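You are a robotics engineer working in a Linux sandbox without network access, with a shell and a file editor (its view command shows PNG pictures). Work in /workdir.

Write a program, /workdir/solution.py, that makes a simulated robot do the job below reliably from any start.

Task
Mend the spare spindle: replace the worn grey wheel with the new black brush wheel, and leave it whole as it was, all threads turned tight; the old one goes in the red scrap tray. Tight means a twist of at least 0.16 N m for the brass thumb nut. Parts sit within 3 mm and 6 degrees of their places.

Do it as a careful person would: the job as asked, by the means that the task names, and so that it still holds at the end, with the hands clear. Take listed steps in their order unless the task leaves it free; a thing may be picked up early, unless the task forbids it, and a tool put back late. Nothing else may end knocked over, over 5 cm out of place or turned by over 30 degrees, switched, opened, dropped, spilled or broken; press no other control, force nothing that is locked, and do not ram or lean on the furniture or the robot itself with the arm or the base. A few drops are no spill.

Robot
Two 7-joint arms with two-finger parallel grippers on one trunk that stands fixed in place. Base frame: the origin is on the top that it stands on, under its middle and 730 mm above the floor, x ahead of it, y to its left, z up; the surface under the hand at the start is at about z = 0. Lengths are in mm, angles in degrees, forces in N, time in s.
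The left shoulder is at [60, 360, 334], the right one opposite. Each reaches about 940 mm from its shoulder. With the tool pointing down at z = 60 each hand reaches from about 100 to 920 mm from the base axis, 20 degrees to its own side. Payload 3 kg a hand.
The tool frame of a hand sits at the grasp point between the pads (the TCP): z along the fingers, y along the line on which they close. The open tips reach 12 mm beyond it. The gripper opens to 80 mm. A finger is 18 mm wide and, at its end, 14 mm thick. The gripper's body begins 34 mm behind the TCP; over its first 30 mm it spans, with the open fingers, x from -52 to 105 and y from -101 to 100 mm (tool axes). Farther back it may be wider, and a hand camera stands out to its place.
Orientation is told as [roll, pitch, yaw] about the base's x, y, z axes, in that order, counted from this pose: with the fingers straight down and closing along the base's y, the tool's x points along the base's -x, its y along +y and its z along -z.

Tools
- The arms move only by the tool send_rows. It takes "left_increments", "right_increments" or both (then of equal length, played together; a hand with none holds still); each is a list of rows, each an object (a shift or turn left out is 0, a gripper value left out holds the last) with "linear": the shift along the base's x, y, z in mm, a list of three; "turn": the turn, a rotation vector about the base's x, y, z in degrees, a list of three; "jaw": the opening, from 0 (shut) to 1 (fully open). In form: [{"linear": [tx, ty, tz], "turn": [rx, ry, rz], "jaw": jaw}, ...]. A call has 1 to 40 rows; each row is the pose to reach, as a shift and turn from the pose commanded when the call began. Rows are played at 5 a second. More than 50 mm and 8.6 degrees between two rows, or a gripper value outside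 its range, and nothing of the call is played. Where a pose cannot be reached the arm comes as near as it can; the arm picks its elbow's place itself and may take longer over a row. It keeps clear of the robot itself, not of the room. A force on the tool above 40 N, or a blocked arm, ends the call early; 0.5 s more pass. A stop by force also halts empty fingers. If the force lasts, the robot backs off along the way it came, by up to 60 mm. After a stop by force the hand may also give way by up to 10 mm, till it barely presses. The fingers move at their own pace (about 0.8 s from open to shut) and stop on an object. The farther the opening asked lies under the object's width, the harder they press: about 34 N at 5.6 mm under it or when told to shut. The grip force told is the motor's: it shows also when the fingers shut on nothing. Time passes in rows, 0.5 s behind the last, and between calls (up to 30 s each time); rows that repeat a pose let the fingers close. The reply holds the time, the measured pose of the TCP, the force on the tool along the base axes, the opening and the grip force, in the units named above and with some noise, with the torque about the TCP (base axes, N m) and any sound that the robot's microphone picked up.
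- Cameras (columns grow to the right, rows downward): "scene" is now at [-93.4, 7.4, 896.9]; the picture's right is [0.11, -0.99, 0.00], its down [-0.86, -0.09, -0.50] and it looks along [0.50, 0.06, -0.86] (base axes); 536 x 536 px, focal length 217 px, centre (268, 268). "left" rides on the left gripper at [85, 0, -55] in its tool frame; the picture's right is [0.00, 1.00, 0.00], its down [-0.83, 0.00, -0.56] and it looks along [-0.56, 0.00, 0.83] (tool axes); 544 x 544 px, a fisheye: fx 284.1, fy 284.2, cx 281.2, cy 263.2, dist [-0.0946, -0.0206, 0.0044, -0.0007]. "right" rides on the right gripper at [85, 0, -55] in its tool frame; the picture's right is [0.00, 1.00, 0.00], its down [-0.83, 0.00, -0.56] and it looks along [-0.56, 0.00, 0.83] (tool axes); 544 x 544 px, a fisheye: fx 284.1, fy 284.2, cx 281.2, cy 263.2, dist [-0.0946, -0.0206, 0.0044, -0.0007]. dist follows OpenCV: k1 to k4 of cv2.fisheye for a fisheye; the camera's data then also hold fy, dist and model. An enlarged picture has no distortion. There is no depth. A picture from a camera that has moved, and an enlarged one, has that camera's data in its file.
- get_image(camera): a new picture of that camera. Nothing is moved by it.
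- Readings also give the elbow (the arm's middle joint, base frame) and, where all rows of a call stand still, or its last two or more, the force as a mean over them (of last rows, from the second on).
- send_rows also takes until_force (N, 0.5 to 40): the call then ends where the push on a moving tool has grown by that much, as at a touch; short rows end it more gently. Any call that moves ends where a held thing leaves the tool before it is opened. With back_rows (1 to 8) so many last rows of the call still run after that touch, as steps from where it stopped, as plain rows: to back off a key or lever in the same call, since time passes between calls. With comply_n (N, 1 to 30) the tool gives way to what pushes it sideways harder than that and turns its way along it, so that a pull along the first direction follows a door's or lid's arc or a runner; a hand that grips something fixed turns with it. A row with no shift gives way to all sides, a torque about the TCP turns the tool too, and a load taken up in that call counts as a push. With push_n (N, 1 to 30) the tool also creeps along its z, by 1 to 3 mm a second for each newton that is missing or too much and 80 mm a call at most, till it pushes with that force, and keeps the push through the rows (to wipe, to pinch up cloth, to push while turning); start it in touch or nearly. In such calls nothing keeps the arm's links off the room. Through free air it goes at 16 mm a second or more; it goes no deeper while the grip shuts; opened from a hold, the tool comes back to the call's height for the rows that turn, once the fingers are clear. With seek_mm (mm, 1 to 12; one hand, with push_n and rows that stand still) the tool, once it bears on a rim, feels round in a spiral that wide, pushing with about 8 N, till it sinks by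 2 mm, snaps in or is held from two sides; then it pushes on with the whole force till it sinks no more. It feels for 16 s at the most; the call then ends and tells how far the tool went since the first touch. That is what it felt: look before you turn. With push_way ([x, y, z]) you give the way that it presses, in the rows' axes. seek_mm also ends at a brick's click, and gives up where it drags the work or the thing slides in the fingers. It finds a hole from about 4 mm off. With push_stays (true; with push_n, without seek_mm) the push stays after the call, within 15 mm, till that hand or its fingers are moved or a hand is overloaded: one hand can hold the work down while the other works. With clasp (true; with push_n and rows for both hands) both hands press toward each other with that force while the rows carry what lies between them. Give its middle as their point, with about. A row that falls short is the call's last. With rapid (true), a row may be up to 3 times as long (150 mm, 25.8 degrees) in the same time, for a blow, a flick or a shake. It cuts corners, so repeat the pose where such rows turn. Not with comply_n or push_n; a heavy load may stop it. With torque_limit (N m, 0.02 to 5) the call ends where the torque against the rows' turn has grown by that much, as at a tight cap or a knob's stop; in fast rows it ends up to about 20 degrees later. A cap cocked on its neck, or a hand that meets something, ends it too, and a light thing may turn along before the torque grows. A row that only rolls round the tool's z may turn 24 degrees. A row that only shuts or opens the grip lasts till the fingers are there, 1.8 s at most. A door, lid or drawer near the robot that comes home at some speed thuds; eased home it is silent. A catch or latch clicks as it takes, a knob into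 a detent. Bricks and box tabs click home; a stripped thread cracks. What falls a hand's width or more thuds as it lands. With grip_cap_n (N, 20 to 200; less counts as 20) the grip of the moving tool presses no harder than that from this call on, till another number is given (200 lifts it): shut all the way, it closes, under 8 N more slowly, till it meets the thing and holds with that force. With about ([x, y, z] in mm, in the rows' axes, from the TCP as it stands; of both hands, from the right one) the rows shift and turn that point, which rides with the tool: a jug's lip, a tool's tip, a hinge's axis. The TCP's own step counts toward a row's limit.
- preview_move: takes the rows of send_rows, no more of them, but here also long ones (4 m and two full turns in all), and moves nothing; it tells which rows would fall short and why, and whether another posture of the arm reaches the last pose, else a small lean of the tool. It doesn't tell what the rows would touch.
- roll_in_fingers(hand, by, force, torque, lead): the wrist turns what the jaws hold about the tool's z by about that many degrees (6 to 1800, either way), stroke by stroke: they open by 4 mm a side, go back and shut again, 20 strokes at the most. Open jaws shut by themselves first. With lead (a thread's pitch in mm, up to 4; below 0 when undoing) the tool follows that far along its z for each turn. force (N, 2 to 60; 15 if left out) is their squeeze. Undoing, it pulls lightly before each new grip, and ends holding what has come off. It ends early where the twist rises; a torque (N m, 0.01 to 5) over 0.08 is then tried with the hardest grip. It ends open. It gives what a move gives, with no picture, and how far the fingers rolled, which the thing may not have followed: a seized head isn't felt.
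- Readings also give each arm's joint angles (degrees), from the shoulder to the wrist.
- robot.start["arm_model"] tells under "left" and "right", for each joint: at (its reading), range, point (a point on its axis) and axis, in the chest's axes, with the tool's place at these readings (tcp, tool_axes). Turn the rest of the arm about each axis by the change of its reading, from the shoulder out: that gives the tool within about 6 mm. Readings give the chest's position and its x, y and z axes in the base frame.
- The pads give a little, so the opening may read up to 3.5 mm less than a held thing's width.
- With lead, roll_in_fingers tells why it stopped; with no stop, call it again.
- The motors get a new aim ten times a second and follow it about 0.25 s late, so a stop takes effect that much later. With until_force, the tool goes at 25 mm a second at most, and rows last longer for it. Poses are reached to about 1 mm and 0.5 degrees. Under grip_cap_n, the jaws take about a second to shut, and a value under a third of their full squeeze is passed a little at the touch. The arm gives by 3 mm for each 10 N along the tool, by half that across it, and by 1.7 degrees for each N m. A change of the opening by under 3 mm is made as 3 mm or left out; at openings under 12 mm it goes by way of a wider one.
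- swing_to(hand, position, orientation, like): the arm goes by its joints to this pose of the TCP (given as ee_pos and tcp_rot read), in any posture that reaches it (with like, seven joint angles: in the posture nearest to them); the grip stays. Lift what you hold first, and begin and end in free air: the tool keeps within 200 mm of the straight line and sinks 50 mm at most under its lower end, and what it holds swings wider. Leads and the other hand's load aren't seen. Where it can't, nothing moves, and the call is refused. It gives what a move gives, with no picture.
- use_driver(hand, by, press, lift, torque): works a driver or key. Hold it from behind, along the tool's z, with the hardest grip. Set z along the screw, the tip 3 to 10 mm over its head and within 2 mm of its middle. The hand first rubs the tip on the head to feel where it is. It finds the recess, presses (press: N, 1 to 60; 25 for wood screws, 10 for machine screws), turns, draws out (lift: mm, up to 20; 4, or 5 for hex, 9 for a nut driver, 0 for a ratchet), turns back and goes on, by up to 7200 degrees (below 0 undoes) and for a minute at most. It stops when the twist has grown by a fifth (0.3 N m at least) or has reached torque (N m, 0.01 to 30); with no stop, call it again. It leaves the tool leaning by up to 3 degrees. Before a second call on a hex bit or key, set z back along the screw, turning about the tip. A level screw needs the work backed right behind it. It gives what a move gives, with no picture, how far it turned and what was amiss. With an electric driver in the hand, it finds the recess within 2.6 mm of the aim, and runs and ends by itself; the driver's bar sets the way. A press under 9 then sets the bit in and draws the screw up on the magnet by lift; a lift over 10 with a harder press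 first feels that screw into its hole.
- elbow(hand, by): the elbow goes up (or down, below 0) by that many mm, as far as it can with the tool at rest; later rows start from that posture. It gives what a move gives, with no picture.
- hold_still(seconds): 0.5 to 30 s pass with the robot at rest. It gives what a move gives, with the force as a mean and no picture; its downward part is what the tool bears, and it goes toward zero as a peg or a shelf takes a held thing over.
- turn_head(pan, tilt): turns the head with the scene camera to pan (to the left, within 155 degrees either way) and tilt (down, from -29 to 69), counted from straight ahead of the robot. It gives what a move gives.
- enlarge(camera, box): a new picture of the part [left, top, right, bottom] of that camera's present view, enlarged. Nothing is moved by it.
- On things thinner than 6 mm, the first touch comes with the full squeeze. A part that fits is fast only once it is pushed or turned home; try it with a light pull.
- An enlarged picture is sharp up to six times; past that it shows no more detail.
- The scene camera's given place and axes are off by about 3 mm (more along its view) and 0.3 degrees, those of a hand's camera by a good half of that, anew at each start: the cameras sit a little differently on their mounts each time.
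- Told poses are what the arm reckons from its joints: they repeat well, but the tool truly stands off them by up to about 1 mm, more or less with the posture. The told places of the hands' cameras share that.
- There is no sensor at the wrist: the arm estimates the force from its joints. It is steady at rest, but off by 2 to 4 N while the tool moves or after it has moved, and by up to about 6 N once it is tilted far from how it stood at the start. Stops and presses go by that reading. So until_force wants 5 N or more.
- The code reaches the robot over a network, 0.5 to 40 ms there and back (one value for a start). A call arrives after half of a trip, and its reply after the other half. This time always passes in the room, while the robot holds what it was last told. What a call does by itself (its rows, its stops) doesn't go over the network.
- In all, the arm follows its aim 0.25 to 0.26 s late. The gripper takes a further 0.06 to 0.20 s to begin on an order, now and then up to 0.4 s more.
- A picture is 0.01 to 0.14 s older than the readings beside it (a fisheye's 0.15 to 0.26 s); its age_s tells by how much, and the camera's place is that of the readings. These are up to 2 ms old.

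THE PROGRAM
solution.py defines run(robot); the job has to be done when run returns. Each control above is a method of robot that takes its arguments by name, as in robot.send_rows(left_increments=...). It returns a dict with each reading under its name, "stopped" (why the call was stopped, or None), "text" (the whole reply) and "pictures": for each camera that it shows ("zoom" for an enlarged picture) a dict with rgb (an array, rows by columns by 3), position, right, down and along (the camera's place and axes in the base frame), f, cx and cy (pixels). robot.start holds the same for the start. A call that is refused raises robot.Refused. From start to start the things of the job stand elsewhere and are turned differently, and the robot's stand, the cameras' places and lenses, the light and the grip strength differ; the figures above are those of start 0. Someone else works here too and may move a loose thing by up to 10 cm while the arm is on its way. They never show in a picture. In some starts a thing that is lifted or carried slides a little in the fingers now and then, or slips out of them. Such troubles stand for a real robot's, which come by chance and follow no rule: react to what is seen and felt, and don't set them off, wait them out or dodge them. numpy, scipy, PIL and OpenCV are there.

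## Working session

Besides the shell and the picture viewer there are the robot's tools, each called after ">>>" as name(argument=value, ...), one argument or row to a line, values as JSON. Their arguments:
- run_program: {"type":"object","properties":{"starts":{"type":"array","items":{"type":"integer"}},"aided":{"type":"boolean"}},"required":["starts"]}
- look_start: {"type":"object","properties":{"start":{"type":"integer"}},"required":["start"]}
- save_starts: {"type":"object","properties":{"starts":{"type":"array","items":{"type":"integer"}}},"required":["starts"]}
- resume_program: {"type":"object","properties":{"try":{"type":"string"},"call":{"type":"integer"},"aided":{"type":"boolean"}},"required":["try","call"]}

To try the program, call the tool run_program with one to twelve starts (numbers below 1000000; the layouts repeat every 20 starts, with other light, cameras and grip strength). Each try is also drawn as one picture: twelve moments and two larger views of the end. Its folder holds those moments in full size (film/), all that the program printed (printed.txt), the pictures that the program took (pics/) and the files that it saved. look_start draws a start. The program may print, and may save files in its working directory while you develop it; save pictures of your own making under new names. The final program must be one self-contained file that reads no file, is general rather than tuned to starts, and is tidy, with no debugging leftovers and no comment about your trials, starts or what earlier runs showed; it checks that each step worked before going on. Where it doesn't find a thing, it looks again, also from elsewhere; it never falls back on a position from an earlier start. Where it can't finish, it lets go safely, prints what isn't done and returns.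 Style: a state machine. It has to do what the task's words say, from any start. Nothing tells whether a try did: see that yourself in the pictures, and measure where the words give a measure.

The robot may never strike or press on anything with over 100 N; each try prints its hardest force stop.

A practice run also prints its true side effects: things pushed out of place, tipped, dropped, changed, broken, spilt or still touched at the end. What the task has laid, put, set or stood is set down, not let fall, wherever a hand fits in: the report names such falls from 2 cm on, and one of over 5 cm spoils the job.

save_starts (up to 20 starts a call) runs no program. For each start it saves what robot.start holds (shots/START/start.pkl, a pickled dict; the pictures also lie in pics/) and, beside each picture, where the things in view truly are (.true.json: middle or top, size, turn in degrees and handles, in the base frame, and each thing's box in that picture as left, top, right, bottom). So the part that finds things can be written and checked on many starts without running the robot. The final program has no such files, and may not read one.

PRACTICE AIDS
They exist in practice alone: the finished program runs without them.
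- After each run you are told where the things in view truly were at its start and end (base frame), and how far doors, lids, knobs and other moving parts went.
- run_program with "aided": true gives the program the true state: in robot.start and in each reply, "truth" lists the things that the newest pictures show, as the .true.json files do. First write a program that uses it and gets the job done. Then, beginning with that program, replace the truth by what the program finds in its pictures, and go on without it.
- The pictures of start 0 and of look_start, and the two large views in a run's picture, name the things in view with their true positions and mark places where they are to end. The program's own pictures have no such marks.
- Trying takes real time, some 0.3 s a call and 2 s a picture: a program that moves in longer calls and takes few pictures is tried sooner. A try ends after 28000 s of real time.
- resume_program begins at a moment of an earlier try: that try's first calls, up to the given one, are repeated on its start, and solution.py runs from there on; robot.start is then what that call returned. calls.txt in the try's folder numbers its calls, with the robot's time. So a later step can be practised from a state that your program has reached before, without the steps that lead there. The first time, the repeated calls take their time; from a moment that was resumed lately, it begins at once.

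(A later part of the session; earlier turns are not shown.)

```bash
cd /workdir; cat src/b_vision*
```

```text
# ---------------------------------------------------------------------------- seeing

class View:
    """A picture and the camera that took it."""

    def __init__(self, picture, shift=0.0):
        self.picture = picture
        self.rgb = picture['rgb'].astype(np.float32)
        self.position = np.array(picture['position']) + shift
        self.axes = np.array([picture['right'], picture['down'], picture['along']])

    def pixels(self, points):
        """Columns and rows at which points show."""
        picture = self.picture
        x, y, z = np.moveaxis((points - self.position) @ self.axes.T, -1, 0)
        if picture.get('model') == 'fisheye':
            aside = np.hypot(x, y) + 1e-9
            angle = np.arctan2(aside, z)
            scale = angle * np.polyval([*picture['dist'][::-1], 1.0], np.minimum(angle, 1.3) ** 2) / aside
        else:
            scale = 1.0 / np.maximum(z, 1e-3)
        return np.stack([picture['cx'] + picture['f'] * x * scale,
                         picture['cy'] + picture.get('fy', picture['f']) * y * scale], -1)

    def grain(self, point):
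        """How many mm of a level plane one pixel covers there."""
        corners = self.pixels(point + np.array([[0.0, 0.0, 0.0], [1.0, 0.0, 0.0], [0.0, 1.0, 0.0]]))
        return abs(np.linalg.det(corners[1:] - corners[0]) + 1e-9) ** -0.5

    def sample(self, image, points):
        """The values of an image of this view at a table of points; 0 where they are out of view."""
        where = np.clip(self.pixels(points) - 0.5, -9.0, 9999.0).astype(np.float32)
        return cv2.remap(image, where, None, cv2.INTER_LINEAR)

    def box_round(self, centre, half):
        """The square of this picture that shows a level square round a point."""
        corners = self.pixels(centre + half * np.array([[1, 1, 0], [1, -1, 0], [-1, 1, 0], [-1, -1, 0]]))
        size = min(self.rgb.shape[:2])
        side = float(np.clip(np.ptp(corners, axis=0).max(), size / 6, size * 0.7))
        left, top = np.clip(self.pixels(centre) - side / 2, 0, size - side - 1)
        return [int(left), int(top), int(left + side), int(top + side)]


class Plan:
    """A level square as a view shows it, drawn to scale: rows along x, columns along y."""

    def __init__(self, view, centre, half, finest):
        grain = view.grain(centre)
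        self.step = max(finest, min(0.8 * grain, 4.0 * finest))
        ticks = np.arange(-int(half / self.step), int(half / self.step) + 1) * self.step
        self.points = centre + at(np.stack(np.meshgrid(ticks, ticks, indexing='ij'), -1), 0.0)
        smooth = cv2.GaussianBlur(view.rgb, (0, 0), max(0.5, 0.45 * self.step / grain))
        self.logs = np.log(view.sample(smooth, self.points) + 3.0)
        self.seen = view.sample(np.ones(smooth.shape[:2], np.float32), self.points) > 0.99

    @cached_property
    def tones(self):
        """Colours against the table's, which takes out the light and the camera's cast."""
        red, green, blue = np.moveaxis(cv2.GaussianBlur(self.logs, (0, 0), 0.8), -1, 0)
        tones = np.stack([red - green, blue - green, green], -1)
        hues = tones[self.seen & (green > 3.3)][:, :2]
        if len(hues) < 100:
            raise Trouble('the place is out of view')
        table = np.median(hues[hues[:, 0] <= np.quantile(hues[:, 0], 0.25)], 0)
        for _ in range(4):
            near = length((hues - table) / TABLE.spread[:2]) < 1.0
            table = hues[near].mean(0) if near.any() else table
        tones[..., :2] -= table
        weight = self.seen * np.exp(-0.5 * length(tones[..., :2] / TABLE.spread[:2]) ** 4) + 1e-6
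        reach = int(110.0 / self.step) | 1
        tones[..., 2] -= cv2.blur(weight * green, (reach, reach)) / cv2.blur(weight, (reach, reach))
        return tones

    def like(self, colour):
        """From 0 to 1: how like this colour each point is."""
        like = np.exp(-0.35 * length((self.tones - colour.mean) / colour.spread) ** 2)
        glare = 0.8 * colour.glares * np.clip((np.exp(self.logs[..., 0]) - 238.0) / 14.0, 0.0, 1.0)
        return self.seen * np.maximum(like, glare)

    def table(self):
        return np.clip((self.like(TABLE) - 0.3) / 0.35, 0.0, 1.0).astype(np.float32)

    def _polar(self, radius):
        ticks = np.arange(-int(radius / self.step) - 3, int(radius / self.step) + 4) * self.step
        offsets = ticks[:, None] + 1j * ticks[None, :]
        return np.abs(offsets), np.angle(offsets)

    def zone(self, values, inner, outer):
        """The mean of the values in a ring round each point."""
        distance, _ = self._polar(outer)
        ring = (distance >= inner) & (distance <= outer)
        return signal.fftconvolve(values, ring / ring.sum(), 'same')

    @cached_property
    def edges(self):
        """Complex numbers: how clear an edge is at each point, and twice the angle of the slope across it."""
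        along_x, along_y = (ndimage.gaussian_filter(self.logs, (1, 1, 0), order) for order in ((1, 0, 0), (0, 1, 0)))
        slope = along_x + 1j * along_y
        edges = (slope ** 2).sum(-1) / ((np.abs(slope) ** 2).sum(-1) + 0.03 ** 2)
        return (edges * ndimage.binary_erosion(self.seen, iterations=3)).astype(np.complex64)

    def rings(self, radii):
        """From 0 to 1 for each radius: how much of such a circle round each point is an edge."""
        for radius in radii:
            distance, angle = self._polar(radius)
            ring = np.exp(-0.5 * ((distance - radius) / (0.7 * self.step)) ** 2)
            yield signal.fftconvolve(self.edges, ring * np.exp(-2j * angle) / ring.sum(), 'same').real

    def support(self, strokes, shifts):
        """For each shift of these strokes (pairs of points): how many mm of them follow edges, less those that miss."""
        way = (strokes[:, 1] - strokes[:, 0]) @ [1.0, 1j, 0.0] + 1e-6
        cells = ((strokes.mean(1) - self.points[0, 0])[:, None, :2] + shifts) / self.step
        edges = cv2.remap(self.edges[..., None].view(np.float32), cells[..., ::-1].astype(np.float32), None,
                          cv2.INTER_LINEAR).view(np.complex64)[..., 0]
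        return -(way.conj() ** 2 / abs(way) @ edges).real - 0.25 * abs(way).sum()

    def best(self, scores, centre, reach, allowed=None):
        """The highest peak of the scores that is within reach of the centre and allowed, and its point."""
        scores = np.where(length(self.points[..., :2] - centre[:2]) <= reach, scores, -np.inf)
        peaks = scores == ndimage.maximum_filter(scores, 9)
        order = np.argsort(-scores[peaks])[:200]
        scores, points = scores[peaks][order], self.points[peaks][order]
        if allowed:
            scores = np.where(allowed(points), scores, 0.0)
        return scores.max(), points[scores.argmax()]


def spot_part(view, part, centre, reach, allowed=None):
    """Seeks a part that lies flat with its top at the centre's height, by outline and colours: score and place."""
    plan = Plan(view, centre, reach + part.radius + 25.0, 0.7)
    outline, bore = plan.rings((part.hub, BORE_RADIUS))
    marks = [0.6 * outline + 0.4 * bore, plan.zone(plan.like(part.hub_colour), BORE_RADIUS + 2.0, part.hub - 2.0)]
    if part.disc_colour:
        marks.append(plan.zone(plan.like(part.disc_colour), part.hub + 8.0, DISC_RADIUS - 7.0))
    else:
        marks.append(0.25 + plan.zone(plan.table(), part.hub + 8.0, part.hub + 16.0))
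    scores = np.prod(np.clip(marks, 0.0, 1.0), 0) ** (1 / 3) * np.clip(marks[0] / 0.45, 0.0, 1.0)
    return plan.best(scores, centre, reach, allowed)


def spot_patch(view, part, centre, reach, vacant):
    """Seeks a part that lies anyhow, as a patch of its colours and size where the table should be vacant."""
    plan = Plan(view, centre, reach + part.radius + 25.0, 1.2)
    clear = vacant(along_ray(view, plan.points[1::3, 1::3], 0.0)).astype(np.float32)
    strange = cv2.resize(clear, plan.seen.shape) * plan.seen * (1.0 - plan.table())
    like = strange * np.clip(np.max([plan.like(body[1]) for body in part.bodies], 0) / 0.4, 0.25, 1.0)
    size = np.hypot(part.radius, part.height / 2) + 2.0
    edge_on = sum(2.0 * radius * (lower - upper) for radius, _, upper, lower in part.bodies)
    filled = np.clip(plan.zone(like, 0.0, size) * np.pi * size ** 2 / edge_on, 0.0, 1.0)
    alone = np.clip(1.0 - 2.5 * plan.zone(strange, size + 3.0, size + 15.0), 0.0, 1.0)
    return plan.best(filled * alone * (0.8 + 0.2 * plan.zone(like, 0.0, size / 2)), centre, reach)


def spot_spindle(view, centre, reach, allowed=None):
    """Seeks the nut on top of the mop, with the table round that: score and place."""
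    nut = Plan(view, at(centre, NUT_TOP_Z), reach + 90.0, 1.5)
    mop = Plan(view, at(centre, seated_top(MOP) - HUB_HEIGHT), reach + 90.0, nut.step)
    marks = [0.2 + next(nut.rings((NUT.hub,))), nut.zone(nut.like(BRASS), BORE_RADIUS + 2.0, NUT.hub - 2.0),
             next(mop.rings((DISC_RADIUS,))), mop.zone(mop.like(CALICO), 36.0, DISC_RADIUS - 3.0),
             1.5 * mop.zone(mop.table(), DISC_RADIUS + 6.0, DISC_RADIUS + 30.0)]
    return nut.best(np.prod(np.clip(marks, 0.0, 1.0), 0) ** 0.25, centre, reach, allowed)


def spot_tray(view, centre, reach):
    """Seeks the red square, of which a part may be hidden: score, place and yaw."""
    plan = Plan(view, centre, reach + 130.0, 2.5)
    red = np.clip((plan.tones[..., 0] - 0.35) / 0.2, 0.0, 1.0) * (plan.tones[..., 1] > -0.15)
    evidence = red * plan.seen - plan.table()
    ticks = np.arange(-int(145.0 / plan.step), int(145.0 / plan.step) + 1) * plan.step
    offsets = at(np.stack(np.meshgrid(ticks, ticks, indexing='ij'), -1), 0.0)
    found = []
    for yaw in np.arange(-45.0, 45.0, 5.0):
        out = np.maximum(np.abs(offsets @ heading(yaw)), np.abs(offsets @ heading(yaw + 90.0))) - TRAY_HALF
        inside, outside = (out < 0.0) & (out > -20.0), (out > 6.0) & (out < 22.0)
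        marks = [signal.fftconvolve(evidence, band / band.sum(), 'same') for band in (inside, outside)]
        found.append((*plan.best(np.sqrt(np.maximum(marks[0], 0.0) * np.maximum(-marks[1], 0.0)), centre, reach), yaw))
    return max(found, key=lambda entry: entry[0])


def spot_table(view):
    """The table's far, left and right edges, and the leaflet's foot and yaw (None if it is not seen)."""
    plan = Plan(view, np.array([400.0, -100.0, 0.0]), 850.0, 5.0)
    table = plan.table()
    pieces, _ = ndimage.label(ndimage.binary_opening(table > 0.5, iterations=2))
    sizes = np.bincount(pieces.ravel())
    top = plan.points[(sizes[pieces] > 0.25 * sizes[1:].max()) & (pieces > 0)]
    ahead = top[top[:, 0] > 250.0]
    edges = np.quantile(ahead[:, 0], 0.998), np.quantile(ahead[:, 1], 0.998), np.quantile(ahead[:, 1], 0.002)

    def table_at(feet, yaw, spots):
        """How much table shows at spots given as (back from the foot, across, up)."""
        points = at(feet, 0.0)[:, None] + np.array(spots) @ np.array([heading(yaw), heading(yaw + 90.0), UP])
        behind = view.position + (points - view.position) * view.position[2] / (view.position[2] - points[..., 2:])
        cells = (behind - plan.points[0, 0]) / plan.step
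        return cv2.remap(table, cells[..., 1::-1].astype(np.float32), None, cv2.INTER_LINEAR).mean(1)

    slant, across = LEAFLET_SLANT / LEAFLET_HEIGHT, np.linspace(-1.0, 1.0, 15) * (LEAFLET_HALF - 8.0)
    face = [(slant * up, side, up) for up in (6.0, 15.0) for side in across]
    face += [(slant * up, side, up) for up in (30.0, 50.0, 70.0, 90.0) for side in across[[0, -1]]]
    front = [(back, side, 0.0) for back in (-7.0, -16.0) for side in across]
    flanks = [(slant * up, way * (LEAFLET_HALF + out), up) for up in (0.0, 15.0, 30.0, 50.0) for way in (-1, 1)
              for out in (8.0, 20.0)]
    feet = np.stack([a.ravel() for a in np.meshgrid(np.arange(250.0, edges[0] - 80.0, 5.0),
                                                    np.arange(edges[2], edges[1], 8.0))], 1)
    best = (0.45, None, 0.0)
    for yaw in np.arange(-45.0, 46.0, 3.0):
        scores = (table_at(feet, yaw, front) + table_at(feet, yaw, flanks)) / 2 - 1.5 * table_at(feet, yaw, face)
        best = max(best, (scores.max(), feet[scores.argmax()], yaw), key=lambda entry: entry[0])
    return edges, best[1:]


def gauge_top(view, part, guess, reach, rises=(0.0,), bore=True):
    """Measures the middle of a part's top from the edges of hub and bore: (share of edge found, point).

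    It lies within reach of the guess, and is sought at these heights over it. Its distance from the camera comes
    from its size.
    """
    circles = (part.hub, BORE_RADIUS) if bore else (part.hub,)

    def at_rise(rise):
        centre = guess + rise * UP
        plan = Plan(view, centre, reach + part.hub + 4.0, 0.4)
        return plan.best(sum(plan.rings(circles)), centre, reach)

    top = max(map(at_rise, rises), key=lambda entry: entry[0])[1]
    smooth = cv2.GaussianBlur(view.rgb, (0, 0), 0.8) / 100.0
    spokes = np.tile(heading(np.arange(0.0, 360.0, 4.0)), (len(circles), 1))
    radii = np.repeat(circles, len(spokes) // len(circles))
    slack = max(0.12, 0.5 * view.grain(top)) + 0.2 * (part is NUT) * (radii == part.hub)
    for window in (1.5, 0.8):
        steps = np.linspace(-window, window, 31)
        points = top + (radii[:, None] + steps)[..., None] * spokes[:, None]
        contrast = length(np.gradient(ndimage.gaussian_filter1d(view.sample(smooth, points), 1.0, axis=1), axis=1))
        peak = contrast.argmax(1)
        clear = (peak > 0) & (peak < len(steps) - 1) & (contrast.max(1) > 0.04 * window / 15 / view.grain(top) / 3)
        rays = points[np.arange(len(peak)), peak] - view.position

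        def misfit(middle):
            edge = view.position + rays * (middle[2] - view.position[2]) / rays[:, 2:]
            return ((length(edge - middle) - radii) / slack)[clear]

        if clear.sum() < 20:
            return 0.0, top
        top = optimize.least_squares(misfit, top, loss='cauchy').x
    return np.sum(np.abs(misfit(top)) < 1.5) / len(radii), top


def along_ray(view, points, z):
    """The points at height z that show where these do."""
    return view.position + (points - view.position) * (z - view.position[2]) / (points[..., 2:] - view.position[2])


def showing_rims(part, top, turn, eye):
    """The rims of a part with its top there, turned so, as far as they show from an eye: short strokes."""
    circles = {(radius, depth) for radius, _, *depths in part.bodies for depth in depths}
    circles |= {(BORE_RADIUS, 0.0), (BORE_RADIUS, part.height)}
    ring = heading(np.arange(0.0, 360.0, 10.0)[:, None] + [-5.0, 5.0])
    strokes = np.vstack([radius * ring - depth * UP for radius, depth in circles])
    rays = strokes[:, :1] + np.geomspace(1.0, 70.0, 9)[:, None] * ((eye - top) @ turn) / length(eye - top)
    aside, depth = length(rays[..., :2]), -rays[..., 2]
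    hidden = np.any([(aside < radius) & (depth > upper) & (depth < lower) for radius, _, upper, lower in part.bodies],
                    (0, 2))
    return top + strokes[~hidden] @ turn.T


def fit_pose(views, part, guess, floors):
    """How a part lies near the guess on one of these levels, by its rims in several views: score, top and axis.

    A pose is the place of the part's middle and a level rotation vector.
    """
    coarse, fine = ([Plan(view, guess, 2.0 * part.radius + 20.0, part.radius / cells) for view in views]
                    for cells in (16.0, 45.0))

    def placed(pose):
        turn = Rotation.from_rotvec([*pose[3:], 0.0], degrees=True).as_matrix()
        return pose[:3] + turn[:, 2] * part.height / 2, turn

    def support(pose, plans, shifts=np.zeros((1, 2))):
        return sum(plan.support(along_ray(view, showing_rims(part, *placed(pose), view.position), guess[2]), shifts)
                   for view, plan in zip(views, plans))

    def refine(pose, plans):
        corners = pose + plans[0].step * np.vstack([np.zeros(5), np.diag([1.0, 1.0, 2.0, *[90.0 / part.radius] * 2])])
        return optimize.minimize(lambda trial: -support(trial, plans)[0], pose, method='Nelder-Mead',
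                                 options={'initial_simplex': corners, 'maxfev': 150})

    ticks = np.linspace(-0.75, 0.75, 21) * part.radius
    shifts, found = np.array(list(itertools.product(ticks, ticks))), []
    for tilt, floor in itertools.product(np.arange(0.0, 91.0 if part.reversible else 181.0, 22.5), floors):
        sine, cosine = np.sin(np.radians(tilt)), np.cos(np.radians(tilt))
        z = floor + max(radius * sine + (depth - part.height / 2) * cosine
                        for radius, _, *depths in part.bodies for depth in depths)
        for way in np.linspace(0.0, 360.0, int(24 * sine) + 1, endpoint=False):
            pose = np.r_[guess[:2], z, tilt * heading(way)[:2]]
            scores = support(pose, coarse, shifts)
            found.append((scores.max(), pose + np.r_[shifts[scores.argmax()], 0.0, 0.0, 0.0]))
    starts = [pose for _, pose in sorted(found, key=lambda entry: -entry[0])[:8]]
    best = min((refine(refine(pose, coarse).x, fine) for pose in starts), key=lambda fit: fit.fun)
    top, turn = placed(best.x)
    return -best.fun / len(views) / (2.0 * np.pi * part.radius), top, turn[:, 2]


def sight_axis(sightings):
    """From the nut's top as seen in several poses: where its axis is, and how the camera is off on its mount.

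    A sighting is a view, the tool's axes and the point seen. All lines of sight have to meet at the nut's height.
    """
    def misfit(unknown):
        gaps = []
        for view, tool, point in sightings:
            shift = tool @ unknown[2:]
            gaps += [*(along_ray(view, point, NUT_TOP_Z - shift[2]) + shift)[:2] - unknown[:2],
                     0.3 * (point[2] + shift[2] - NUT_TOP_Z)]
        return gaps

    unknown = optimize.least_squares(misfit, np.r_[sightings[0][2][:2], 0.0, 0.0, 0.0]).x
    return unknown[:2], unknown[2:]
```

```bash
cd /workdir; cat src/c_plan*
```

```text
# ---------------------------------------------------------------------------- the arms' reach

class Arm:
    """Kinematics of one arm, for many postures at once."""

    HAND = np.array(            # balls in the tool frame: x, y, z, radius
        [[0, y, -6, 10] for y in (-47, -30, 30, 47)] + [[0, y, -62, 34] for y in (-72, -36, 0, 36, 72)]
        + [[-38, 0, -60, 24], [94, 0, -64, 24], [58, 0, -80, 18]]
        + [[0, 0, z, 48] for z in (-125, -170, -215, -260)], float)
    LINKS = [(3, 4, 0.0, 70), (3, 4, 0.25, 65), (3, 4, 0.5, 65), (3, 4, 0.75, 65), (3, 4, 1.0, 62),
             (4, 6, 0.5, 55)]   # balls between two joints: from, to, share of the way, radius
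    WRIST_BULGE = 60.0
    REST = np.array([0.0, -48.0, 0.0, 108.0, 0.0, 105.0, 0.0])

    def __init__(self, model, chest):
        self.zero = np.array(model['at'])
        self.low, self.high = np.array(model['range']).T
        self.points = np.array(model['point']) + chest
        self.axes = np.array(model['axis']) / length(model['axis'])[:, None]
        self.tcp = np.array(model['tcp']) + chest
        self.tool = np.array(model['tool_axes']).T
        self.shoulder = self.points[0, :2]
        self.radii = np.r_[self.HAND[:, 3], [link[3] for link in self.LINKS], 55, 55]

    def forward(self, joints):
        """TCP, tool axes, and a point and the axis of each joint."""
        turn, shift = np.tile(np.eye(3), (len(joints), 1, 1)), np.zeros((len(joints), 3))
        points, axes = [], []
        for point, axis, angle in zip(self.points, self.axes, (joints - self.zero).T):
            points.append(turn @ point + shift)
            axes.append(turn @ axis)
            turn = turn @ Rotation.from_rotvec(angle[:, None] * axis, degrees=True).as_matrix()
            shift = points[-1] - turn @ point
        return turn @ self.tcp + shift, turn @ self.tool, np.stack(points, 1), np.stack(axes, 1)

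    def solve(self, joints, position, tool, rounds, stiff=None):
        """The nearest joint angles for these poses, and by how many mm they miss them."""
        lever = 300.0
        for left in range(rounds, -1, -1):
            tcp, now, points, axes = self.forward(joints)
            error = np.hstack([(position - tcp) / lever, np.radians(turn_between(now, tool))])
            if left == 0:
                return joints, lever * length(error)
            effect = np.concatenate([np.cross(axes, tcp[:, None] - points) / lever, axes], 2)
            if stiff is not None:
                effect[:, stiff] = 0.0
            normal = np.swapaxes(effect, 1, 2) @ effect + 2e-3 * np.eye(6)
            step = np.degrees(effect @ np.linalg.solve(normal, error[..., None]))[..., 0]
            joints = joints + step / np.maximum(1.0, np.abs(step).max(1, keepdims=True) / 25.0)

    def postures(self, position, tool, swivel):
        """Elbow-up joint angles for these poses, with the upper arm rolled by swivel."""
        joints = np.tile([0.0, 10.0, 0.0, 125.0, 0.0, 55.0, 0.0], (len(position), 1))
        joints[:, 2] = swivel
        wrist = (position - 150.0 * tool[..., 2])[:, :2] - self.shoulder
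        joints[:, 0] = np.degrees(np.arctan2(wrist[:, 1], wrist[:, 0])) * np.sign(self.axes[0, 2]) - swivel
        _, now, _, axes = self.forward(joints)
        side = np.einsum('ij,ij->i', np.cross(now[..., 1], tool[..., 1]), axes[:, 6])
        joints[:, 6] = np.degrees(np.arctan2(side, np.einsum('ij,ij->i', now[..., 1], tool[..., 1])))
        joints, _ = self.solve(joints, position, tool, 16, stiff=2)
        middle = (self.low + self.high) / 2
        return middle + wrapped(joints - middle)

    def balls(self, joints):
        """Centres of the balls that wrap the hand, the wrist and the forearm."""
        tcp, tool, points, axes = self.forward(joints)
        hand = tcp[:, None] + np.einsum('nij,kj->nki', tool, self.HAND[:, :3])
        links = [points[:, a] + share * (points[:, b] - points[:, a]) for a, b, share, _ in self.LINKS]
        links += [points[:, 5] + way * self.WRIST_BULGE * axes[:, 5] for way in (-1, 1)]
        return np.concatenate([hand, np.stack(links, 1)], 1)

    def margin(self, joints):
        return np.minimum(joints - self.low, self.high - joints).min(-1)


def off_post(points, xy, radius, top, bottom=0.0):
    """Distance from an upright cylinder."""
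    return beyond(length(points[..., :2] - xy) - radius, np.maximum(points[..., 2] - top, bottom - points[..., 2]))


def off_box(points, xy, yaw, half, top):
    """Distance from a box that stands on the table."""
    offset = points - at(xy, 0.0)
    return beyond(beyond(np.abs(offset @ heading(yaw)) - half[0], np.abs(offset @ heading(yaw + 90.0)) - half[1]),
                  points[..., 2] - top)


def beyond(one, other):
    """Distance from a corner, given the distances beyond its two faces."""
    return np.hypot(np.maximum(one, 0), np.maximum(other, 0)) + np.minimum(np.maximum(one, other), 0)


def righting(part, cant):
    """For a part whose axis lies so in the tool frame: the lean that stands it best, and how far its axis then rises."""
    rises = [(tool_axes(0.0, lean) @ cant)[2] for lean in LEANS]
    rises = np.abs(rises) if part.reversible else np.array(rises)
    return LEANS[rises.argmax()], rises.max()


@dataclass
class Bench:
    """What is known to be where."""
    spindle: np.ndarray = None
    tray: np.ndarray = None
    tray_yaw: float = 0.0
    leaflet: np.ndarray = None          # middle of its front foot
    leaflet_yaw: float = 0.0            # from its front to its back
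    far_edge: float = None
    left_edge: float = None
    right_edge: float = None
    stack: list = field(default_factory=lambda: list(AS_FOUND))
    loose: dict = field(default_factory=dict)       # part: the middle of its top
    taken: list = field(default_factory=list)       # places where something unknown was felt
    kept: list = field(default_factory=list)        # places that a hand will need
    fallen: set = field(default_factory=set)        # loose parts that may not lie flat and the right way up
    false_leads: list = field(default_factory=list)     # a part, and a place where something else looks like it

    mapped = property(lambda self: self.spindle is not None)
    middle = property(lambda self: self.spindle + [60.0, 0.0])      # of the room that the hands have

    def mark(self, part, fallen):
        self.fallen = self.fallen | {part} if fallen else self.fallen - {part}

    def top_of_stack(self):
        return seated_top(self.stack[-1]) if self.stack else SHOULDER_Z

    def beyond_tray(self, points):
        """How far points lie outside the tray's walls, seen from above."""
        offset = at(points[..., :2] - self.tray, 0.0)
        return np.abs(offset @ heading(self.tray_yaw + np.array([0.0, 90.0])).T).max(-1) - TRAY_HALF

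    def in_tray(self, top, part):
        """Whether a part with its top there lies flat on the tray's floor."""
        return self.beyond_tray(top) < 4.0 - part.radius and top[2] < TRAY_FLOOR + part.height + 6.0

    def off_spindle(self, points):
        gaps = [off_post(points, self.spindle, radius, seated_top(part) - upper)
                for part in self.stack for radius, _, upper, _ in part.bodies[:2]]
        return np.minimum.reduce(gaps + [off_box(points, self.spindle, 0.0, PLATE_HALF, PLATE_HEIGHT),
                                         off_post(points, self.spindle, FLANGE.hub, SHOULDER_Z),
                                         off_post(points, self.spindle, SHAFT_RADIUS, SHAFT_TIP_Z)])

    def off_tray(self, points):
        return beyond(np.abs(self.beyond_tray(points) + 2.0) - 2.0, points[..., 2] - TRAY_HEIGHT)

    def off_leaflet(self, points):
        if self.leaflet is None:
            return np.full(points.shape[:-1], np.inf)
        back = heading(self.leaflet_yaw)
        box = off_box(points, self.leaflet + back[:2] * LEAFLET_DEPTH / 2, self.leaflet_yaw,
                      (LEAFLET_DEPTH / 2, LEAFLET_HALF), LEAFLET_HEIGHT)
        face = (LEAFLET_SLANT * UP - LEAFLET_HEIGHT * back) / np.hypot(LEAFLET_SLANT, LEAFLET_HEIGHT)
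        return np.maximum(box, (points - at(self.leaflet, 0.0)) @ face)

    def off_room(self, points):
        """Distance from the walls, the next bench and the leaflet."""
        walls = np.minimum(self.far_edge - points[..., 0], points[..., 1] - self.right_edge) - 10.0
        return np.minimum.reduce([walls, beyond(self.left_edge - points[..., 1], points[..., 2] - LEAFLET_HEIGHT),
                                  self.off_leaflet(points)])

    def off_things(self, points, but=()):
        """Distance from the spindle, the tray and the loose parts, but for those that are named."""
        gaps = [off_post(points, top[:2], part.radius, max(top[2], 20.0))
                for part, top in self.loose.items() if part not in but]
        gaps += [off_post(points, xy, DISC_RADIUS, TRAY_HEIGHT) for xy in self.taken]
        gaps += [off(points) for name, off in (('spindle', self.off_spindle), ('tray', self.off_tray))
                 if name not in but]
        return np.minimum.reduce(gaps + [np.full(points.shape[:-1], np.inf)])


@dataclass
class Stance:
    """A hand over the table."""
    side: str
    azimuth: float
    lean: float
    place: np.ndarray       # of the TCP, from CARRY_Z up
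    joints: np.ndarray
    ease: float = 1.0


class Planner:
    """Rates moves by their ease: 0 is touching or at a joint's stop, 1 is comfortable."""

    EASY_ANGLE, EASY_GAP = 14.0, 25.0
    BEST_EASE, FAIR_EASE, LEAST_EASE = 1.6, 0.4, 0.15
    MAST = [(75.0, 0.0, 150.0), (25.0, 0.0, np.inf)]        # radius, bottom, top
    ARM_BASE = [(100.0, 0.0, 140.0), (82.0, 0.0, 460.0), (125.0, 240.0, 440.0)]
    EYE = np.array([85.0, 0.0, -55.0])                      # a hand's camera in the tool frame
    EYE_AXES = np.array([[-0.56, 0.0, 0.83], [-0.83, 0.0, -0.56]])      # along, and down toward the fingers

    def __init__(self, start, bench):
        chest = np.array(start['chest position'])
        self.arms = {side: Arm(start['arm_model'][side], chest) for side in ('left', 'right')}
        self.bench = bench
        self.other_arm = {side: self.arms[other].balls(Arm.REST[None])[0]
                          for side, other in (('left', 'right'), ('right', 'left'))}

    def off_body(self, points, mast=MAST):
        posts = [(np.zeros(2), mast)] + [(arm.shoulder, self.ARM_BASE) for arm in self.arms.values()]
        return np.minimum.reduce([off_post(points, xy, radius, top, bottom)
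                                  for xy, shape in posts for radius, bottom, top in shape])

    def sight_gap(self, eyes, points, but=()):
        """By how much the lines from the eyes to these points miss the known things."""
        eyes, points = np.broadcast_arrays(eyes, points)
        way = points + np.multiply.outer(np.linspace(0.0, 0.8, 24) ** 2, eyes - points)
        gaps = [self.bench.off_leaflet(way), self.bench.off_things(way, but), self.off_body(way, self.MAST[:1])]
        return np.min(gaps, (0, 1))

    def sight(self, places, azimuths, lean, point, part):
        """The ways from a part to the camera of a hand at CARRY_Z; zero where that has no free view of it."""
        tool = tool_axes(azimuths, lean)
        eyes = at(places, CARRY_Z) + tool @ self.EYE
        ways = (eyes - point) / length(eyes - point)[..., None]
        along, down = (-(ways * (tool @ axis)).sum(-1) for axis in self.EYE_AXES)
        free = self.sight_gap(eyes, point + 35.0 * ways, (part, 'tray')) > 5.0
        return ways * (free & (along > 0.88) & (down < 0.2))[..., None]

    def ease(self, side, joints, but=(), load=0.0):
        """Of postures. The hand may come near the things named in but; load is the radius of what it holds."""
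        arm, bench = self.arms[side], self.bench
        balls = arm.balls(joints)
        other = (cdist(balls.reshape(-1, 3), self.other_arm[side]) - arm.radii).min(1)
        gap = np.minimum.reduce([bench.off_room(balls), bench.off_things(balls, but), self.off_body(balls),
                                 other.reshape(balls.shape[:2])])
        gap = np.minimum((gap - arm.radii).min(1), bench.off_room(balls[:, :4].mean(1)) - load)
        return np.minimum(np.minimum(arm.margin(joints) / self.EASY_ANGLE, gap / self.EASY_GAP), self.BEST_EASE)

    def trace(self, side, joints, path, but=(), load=0.0):
        """Follows poses (positions, tool axes) from these joint angles: their ease, and the last angles."""
        ease = np.inf
        for position, tool in path:
            joints, miss = self.arms[side].solve(joints, position, tool, 4)
            ease = np.minimum(ease, np.minimum(self.ease(side, joints, but, load), 2.0 - miss / 3.0))
        return ease, joints

    def swings(self, side, starts, ends, load):
        """Ease of swings that go straight by the joints. The tool must not stray far or sink."""
        starts, ends = np.broadcast_arrays(starts, ends)
        joints = (starts[:, None] + np.linspace(0.0, 1.0, 20)[:, None] * (ends - starts)[:, None]).reshape(-1, 7)
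        tcp = self.arms[side].forward(joints)[0].reshape(len(starts), -1, 3)
        stray = length(tcp - np.linspace(tcp[:, 0], tcp[:, -1], tcp.shape[1], axis=1)).max(1)
        sink = np.minimum(tcp[:, 0, 2], tcp[:, -1, 2]) - tcp[..., 2].min(1)
        ease = self.ease(side, joints, load=load).reshape(len(starts), -1).min(1)
        return np.where((stray < 175.0) & (sink < 38.0) & (tcp[..., 2].min(1) > SWING_Z - 38.0), ease, -np.inf)

    def route(self, side, start, goal, load=0.0):
        """Postures to swing through, the goal last, so that the arm clears the room. None if there are none."""
        need = min(1.0, *self.ease(side, np.array([start, goal]), load=load)) - 0.1
        if self.swings(side, start[None], goal, load)[0] > need:
            return [goal]
        dice = np.random.default_rng(0)
        vias = dice.dirichlet((1.5, 1.5, 1.0), 250) @ np.array([start, goal, Arm.REST])
        vias += dice.normal(0.0, 12.0, vias.shape)
        vias = vias[self.ease(side, vias, load=load) > 1.0]
        first, last = self.swings(side, start, vias, load) > need, self.swings(side, vias, goal, load) > need
        way = np.abs(vias - start).max(1), np.abs(vias - goal).max(1)
        if (first & last).any():
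            return [vias[np.where(first & last, way[0] + way[1], np.inf).argmin()], goal]
        pairs = np.array(list(itertools.product(vias[first][:15], vias[last][:15]))).reshape(-1, 2, 7)
        clear = pairs[self.swings(side, pairs[:, 0], pairs[:, 1], load) > need] if len(pairs) else []
        return [*clear[0], goal] if len(clear) else None

    def stances(self, sides, xy, z, leans, but=(), near=None, turn=0.0):
        """Ways to come down on xy as far as z and to turn there, the best first, with the joints at SWING_Z.

        Of ways that are alike in ease, those with joint angles near the given ones come first. Beside a shoulder,
        the hand may come in from farther out.
        """
        azimuth, swivel = (a.ravel() for a in np.meshgrid(np.arange(-180.0, 180.0, 10.0), [-35.0, 0.0, 35.0, 70.0]))
        outward = min((xy[:2] - arm.shoulder for arm in self.arms.values()), key=length)
        asides = [np.zeros(2)]
        if length(outward) < 300.0 and 'spindle' not in but and z < CARRY_Z - HOVER:
            asides += [60.0 * (outward / length(outward) + [ahead, 0.0]) for ahead in (0.0, 1.0)]
        found = []
        for side, lean, aside in itertools.product(sides, leans, asides):
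            place, tool, depth = grip_place(xy, azimuth, lean), tool_axes(azimuth, lean), max(z, lowest_grip(lean))
            low = self.arms[side].postures(at(place, depth), tool, swivel)
            rise = [at(place, depth), *np.linspace(at(place, depth + HOVER), at(place + aside, CARRY_Z), 4),
                    at(place + aside, SWING_Z)]
            ease, high = self.trace(side, low, [(position, tool) for position in rise], but)
            if turn:
                sweep = [(rise[0], tool_axes(azimuth + angle, lean)) for angle in np.linspace(0.0, turn, 10)]
                ease = np.minimum(ease, self.trace(side, low, sweep, but)[0])
            cost = np.abs(swivel) / 300.0 + (length(aside) + (0.0 if near is None else length(high - near))) / 400.0
            found += [(ease[i] - cost[i], Stance(side, azimuth[i], lean, place[i] + aside, high[i], ease[i]))
                      for i in np.flatnonzero(ease > self.LEAST_EASE)]
        return [stance for _, stance in sorted(found, key=lambda entry: -entry[0])]

    def rightings(self, part, point, axis):
        """Stances for gripping a fallen part across its axis, first those that let another lean stand it upright."""
        found = []
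        for stance in self.stances(self.arms, point, point[2], LEANS, (part,)):
            cant = axis @ tool_axes(stance.azimuth, stance.lean)
            if abs(cant[1]) < 0.45 and not (part.disc_colour and cant[2] > -0.7):
                gain = min(righting(part, cant)[1], 0.85) - axis[2]
                found.append((2.0 * gain - 3.0 * abs(cant[1]) + min(stance.ease, 0.8), stance))
        return [stance for _, stance in sorted(found, key=lambda entry: -entry[0])]

    def carries(self, stance, part, places, azimuths, z, but=()):
        """Ease of carrying a part from a stance to each of these places and azimuths, and of lowering it there."""
        goal, tool = grip_place(places, azimuths, stance.lean), tool_axes(azimuths, stance.lean)
        path = [(at(stance.place + share * (goal - stance.place), CARRY_Z),
                 tool_axes(stance.azimuth + share * (azimuths - stance.azimuth), stance.lean))
                for share in np.linspace(0.0, 1.0, 9)]
        start = np.tile(stance.joints, (len(goal), 1))
        ease, over = self.trace(stance.side, start, path, ('spindle', part), part.radius)
        for heights in (np.linspace(CARRY_Z, z, 4)[1:], [SWING_Z]):
            leg = [(at(goal, height), tool) for height in heights]
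            ease = np.minimum(ease, self.trace(stance.side, over, leg, (part, *but), part.radius)[0])
        return ease

    def lookouts(self, stance, part, point, eyes):
        """Places and azimuths that show a point, first those from which it looks least as it does from these eyes."""
        ticks = np.linspace(-120.0, 120.0, 7)
        x, y, turn = (a.ravel() for a in np.meshgrid(ticks, ticks, np.linspace(-135.0, 135.0, 7)))
        places, azimuths = point[:2] + np.stack([x, y], 1), stance.azimuth + turn
        ways = self.sight(places, azimuths, stance.lean, point, part)
        ease = self.carries(stance, part, places, azimuths, CARRY_Z)
        alike = np.max([ways @ (eye - point) / length(eye - point) for eye in eyes], 0)
        order = np.argsort(alike + np.abs(turn) / 3000.0)
        return [(places[i], azimuths[i]) for i in order if ways[i].any() and ease[i] > self.FAIR_EASE]

    def free_places(self, part):
        """Places on the table with room for this part, the best first, and their costs.

        Good places are near the spindle and handy for the left arm, and the way there leads over bare table.
        """
        bench = self.bench
        x, y = np.meshgrid(np.arange(150.0, bench.far_edge, 35.0), np.arange(bench.right_edge, bench.left_edge, 35.0))
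        points = at(np.stack([x.ravel(), y.ravel()], 1), 0.0)
        room = np.minimum.reduce([bench.off_room(points) - 30.0, self.off_body(at(points, CARRY_Z + 60.0)) - 30.0,
                                  bench.off_things(points, (part,)), bench.beyond_tray(points)]
                                 + [length(points - at(xy, 0.0)) - 35.0 for xy in bench.kept]) - part.radius
        places, room = points[room > 20.0, :2], room[room > 20.0]
        way = at(np.linspace(np.broadcast_to(bench.spindle, places.shape), places, 12), 5.0)
        crossed = np.mean(np.minimum(bench.off_things(way, ('spindle', part)), bench.beyond_tray(way)) < part.radius, 0)
        reach = length(places - self.arms['left'].shoulder)
        costs = (length(places - bench.spindle) + np.abs(reach - 480.0)) / 500.0 + crossed
        costs -= np.minimum(room, 130.0 if part in bench.fallen else 60.0) / 80.0
        return places[np.argsort(costs)], np.sort(costs)

    def parkings(self, stance, part):
        """Places and azimuths to which a held part can be carried and set down, the best first."""
        places, costs = self.free_places(part)
        index, turn = (a.ravel() for a in np.meshgrid(range(min(len(places), 110)), np.arange(-120.0, 121.0, 30.0)))
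        ease = self.carries(stance, part, places[index], stance.azimuth + turn, part.height + part.grip)
        order = np.argsort(costs[index] + np.abs(turn) / 400.0 - np.minimum(ease, 1.2))
        return [(places[index[i]], stance.azimuth + turn[i]) for i in order if ease[i] > self.LEAST_EASE]
```

```bash
cd /workdir; cat src/d_hand*
```

```text
# ---------------------------------------------------------------------------- moving

class Link:
    """Calls the robot and keeps its newest readings."""

    def __init__(self, robot):
        self.robot, self.readings = robot, dict(robot.start)

    def call(self, name, **arguments):
        try:
            reply = getattr(self.robot, name)(**arguments)
        except self.robot.Refused as refusal:
            raise Trouble(f'{name} was refused ({refusal})') from refusal
        self.readings.update(reply)
        return reply

    def picture(self, camera, box=None):
        if box is None:
            return self.call('get_image', camera=camera)['pictures'][camera]
        return self.call('enlarge', camera=camera, box=box)['pictures']['zoom']


class Hand:
    """One hand and its camera. Its commanded pose is a place (aim), an azimuth and a lean."""

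    ROW_TURN, ROW_ROLL, MOST_ROWS = 8.0, 23.0, 40
    FREE_STEP, CARRY_STEP, SLIDE_STEP, TOUCH_STEP = 40.0, 25.0, 5.0, 1.5

    def __init__(self, link, side, arm):
        self.link, self.side, self.arm = link, side, arm
        self.held = None
        self.firm = True                # the held part sits squarely in the fingers
        self.cant = -UP                 # its axis in the tool frame
        self.azimuth = self.lean = 0.0
        self.skew = np.eye(3)           # how the tool is turned from what azimuth and lean say
        self.take_stock()
        self.way_out = None             # where it has to pass CARRY_Z on its way up
        self.lens = link.robot.start['pictures'][side]
        view = View(self.lens)
        self.mount = (view.position - self.position) @ self.tool, view.axes @ self.tool
        self.camera_shift = np.zeros(3)

    def reading(self, name):
        return np.array(self.link.readings[f'{self.side}_{name}'], float)

    position = property(lambda self: self.reading('ee_pos'))
    joints = property(lambda self: self.reading('joint angles'))
    width = property(lambda self: float(self.reading('width')))
    resting = property(lambda self: np.abs(self.joints - Arm.REST).max() < 25.0 and self.position[2] > 600.0)
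    square = property(lambda self: np.allclose(self.skew, np.eye(3)))
    pose = property(lambda self: np.r_[self.aim, self.azimuth, self.lean])
    stance = property(lambda self: Stance(self.side, self.azimuth, self.lean, self.aim[:2], self.joints))

    @property
    def tool(self):
        return Rotation.from_euler('xyz', self.reading('tcp_rot'), degrees=True).as_matrix() @ FINGERS_DOWN

    def axes(self, pose):
        return tool_axes(pose[3], pose[4]) @ self.skew

    def take_stock(self):
        """Takes the measured pose as the commanded one, as the robot does after a stop."""
        self.aim, self.aim_tool = self.position, self.tool
        self.azimuth += wrapped(bearing(np.cross(UP, self.tool[:, 1])) - self.azimuth)
        if length(turn_between(self.tool, self.axes(self.pose))) > self.ROW_TURN:
            self.skew = tool_axes(self.azimuth, self.lean).T @ self.tool

    def adopt(self, stance):
        """Counts azimuth and lean as the stance does, in which the hand stands."""
        self.azimuth, self.lean, self.skew = stance.azimuth, stance.lean, np.eye(3)

    def place_for(self, xy, z):
        """Where the TCP stands to hold a hub at xy."""
        return at(grip_place(xy, self.azimuth, self.lean), z)

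    def grips(self, part):
        return -4.0 < self.width - 2.0 * part.hub < 2.5 if self.firm else self.width > 5.0

    def check_hold(self, reply):
        if self.held and ('left the tool' in (reply['stopped'] or '') or not self.grips(self.held)):
            part, self.held = self.held, None
            self.take_stock()
            raise Trouble(f'the {part.name} slipped out')

    def path(self, targets, step, turn=ROW_TURN):
        """Poses, a step apart, along straight lines through the targets: places, with or without azimuth and lean."""
        poses = [self.pose]
        for target in targets:
            goal = np.hstack([np.r_[target], poses[-1][len(np.r_[target]):]])
            change = goal - poses[-1]
            count = np.ceil(max(length(change[:3]) / step, length(change[3:]) / turn, 1e-6))
            poses += list(np.linspace(poses[-1], goal, int(count) + 1)[1:])
        return poses[1:]

    def play(self, poses, jaw=None, **options):
        """Plays the poses, and tells why the robot stopped short of the last, if it did."""
        if length(turn_between(self.aim_tool, self.axes(self.pose))) > 0.5:
            poses = [self.pose] + poses
        for first in range(0, len(poses), self.MOST_ROWS):
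            batch, start = poses[first:first + self.MOST_ROWS], self.aim
            rows = [{'linear': (pose[:3] - start).tolist(), **({} if jaw is None else {'jaw': jaw}),
                     'turn': turn_between(self.aim_tool, self.axes(pose)).tolist()} for pose in batch]
            reply = self.link.call('send_rows', **{f'{self.side}_increments': rows}, **options)
            self.aim, (self.azimuth, self.lean) = batch[-1][:3], batch[-1][3:]
            self.aim_tool = self.axes(batch[-1])
            self.check_hold(reply)
            if reply['stopped']:
                if 'as far along as the tool got' in reply['stopped']:
                    way = (self.aim - start) / length(self.aim - start)
                    self.aim = start + way * ((self.position - start) @ way)
                else:
                    self.take_stock()
                return reply['stopped']
            if 'push_n' in options:
                self.aim = at(self.aim, self.position[2])
            if length(self.position - self.aim) > 7.0 or length(turn_between(self.tool, self.aim_tool)) > 4.0:
                self.take_stock()
                raise Trouble(f'the {self.side} hand fell short of its pose')
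        return None

    def can_follow(self, *targets):
        """Whether the robot agrees to go through these targets, which keep the lean."""
        rows = [{'linear': (pose[:3] - self.aim).tolist(), 'turn': [0.0, 0.0, float(pose[3] - self.azimuth)]}
                for pose in self.path(targets, 120.0, 30.0)]
        reply = self.link.call('preview_move', **{f'{self.side}_increments': rows})
        return not any('fall short' in name for name in reply)

    def travel(self, *targets, jaw=None):
        """Goes through free air."""
        stopped = self.play(self.path(targets, self.CARRY_STEP if self.held else self.FREE_STEP), jaw)
        if stopped:
            raise Trouble(f'the {self.side} hand was stopped on its way ({stopped})')
        self.aim = self.aim + 0.3 * (self.position - self.aim)

    def rise(self, z=CARRY_Z):
        """Goes up clear of whatever it is at."""
        way = []
        if self.way_out is not None and self.aim[2] < CARRY_Z - HOVER:
            way += [at(self.aim, max(self.aim[2], min(self.aim[2] + HOVER, 110.0))), at(self.way_out, CARRY_Z)]
        self.way_out = None
        last = way[-1] if way else self.aim
        if last[2] < z - 1.0:
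            way.append(at(last, z))
        if way:
            self.travel(*way)

    def feel_to(self, z, force, step):
        """Goes straight up or down, unless it meets this force. Tells whether it got there."""
        return not self.play(self.path([at(self.aim, z)], step), until_force=force)

    def lower_to(self, z):
        """Goes down, the last of the way slowly, till it is there or touches something. Tells where it got."""
        if self.feel_to(z + 4.0, 8.0, self.SLIDE_STEP):
            self.feel_to(z, 6.0, self.TOUCH_STEP)
        return self.position[2]

    def slide(self, z):
        """Goes up or down the shaft, and tries a little aside where it catches. Tells whether it got there."""
        middle, back = self.aim, 1.5 * np.sign(self.aim[2] - z)
        for aside, way in zip(np.linspace(0.6, 1.6, 8), itertools.count(0.0, 135.0)):
            if self.feel_to(z, 14.0, self.SLIDE_STEP):
                return True
            self.play(self.path([at(middle + aside * heading(way), self.aim[2] + back)], self.SLIDE_STEP))
        self.play(self.path([at(middle, self.aim[2])], self.SLIDE_STEP))
        return False

    def roll(self, angle, rise=0.0, pivot=None, turn=ROW_ROLL, **options):
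        """Turns the upright tool round its own axis or round an upright one at the pivot."""
        poses = self.path([(self.aim + rise * UP, self.azimuth + angle)], self.FREE_STEP, turn)
        if pivot is not None:
            arm = at(self.aim, 0.0) - at(pivot, 0.0)
            for pose in poses:
                pose[:3] += about_up(pose[3] - self.azimuth) @ arm - arm
        return self.play(poses, **options)

    def set_jaw(self, jaw):
        if jaw > 0.0:
            self.held = None
        self.play([self.pose] * 2, jaw)

    def shut_on(self, part, axis=None):
        """Shuts the fingers on the hub of a part that lies flat, or anyhow on one that lies with this axis."""
        self.firm, self.cant = axis is None, self.tool.T @ (UP if axis is None else axis)
        self.set_jaw(0.0)
        if not self.grips(part):
            raise Trouble(f'the fingers missed the {part.name}')

    def swing(self, joints):
        """Goes by the joints to a posture. Tells whether it got there."""
        position, tool = (value[0] for value in self.arm.forward(joints[None])[:2])
        angles = Rotation.from_matrix(tool @ FINGERS_DOWN).as_euler('xyz', degrees=True)
        reply = self.link.call('swing_to', hand=self.side, position=position.tolist(), orientation=angles.tolist(),
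                               like=joints.tolist())
        self.take_stock()
        self.skew = tool_axes(self.azimuth, self.lean).T @ self.tool
        self.check_hold(reply)
        if reply['stopped'] or length(self.position - position) > 7.0:
            return False
        self.aim, self.aim_tool = position, tool
        return True

    def look(self, centre, half=None):
        """A view with the hand's camera: the whole, or enlarged on a level square round a point."""
        self.check_hold(self.link.call('hold_still', seconds=0.5))
        right, down, along = self.mount[1] @ self.tool.T
        shift = self.tool @ self.camera_shift
        whole = View({**self.lens, 'position': self.position + self.tool @ self.mount[0],
                      'right': right, 'down': down, 'along': along}, shift)
        return View(self.link.picture(self.side, half and whole.box_round(centre, half)), shift)
```

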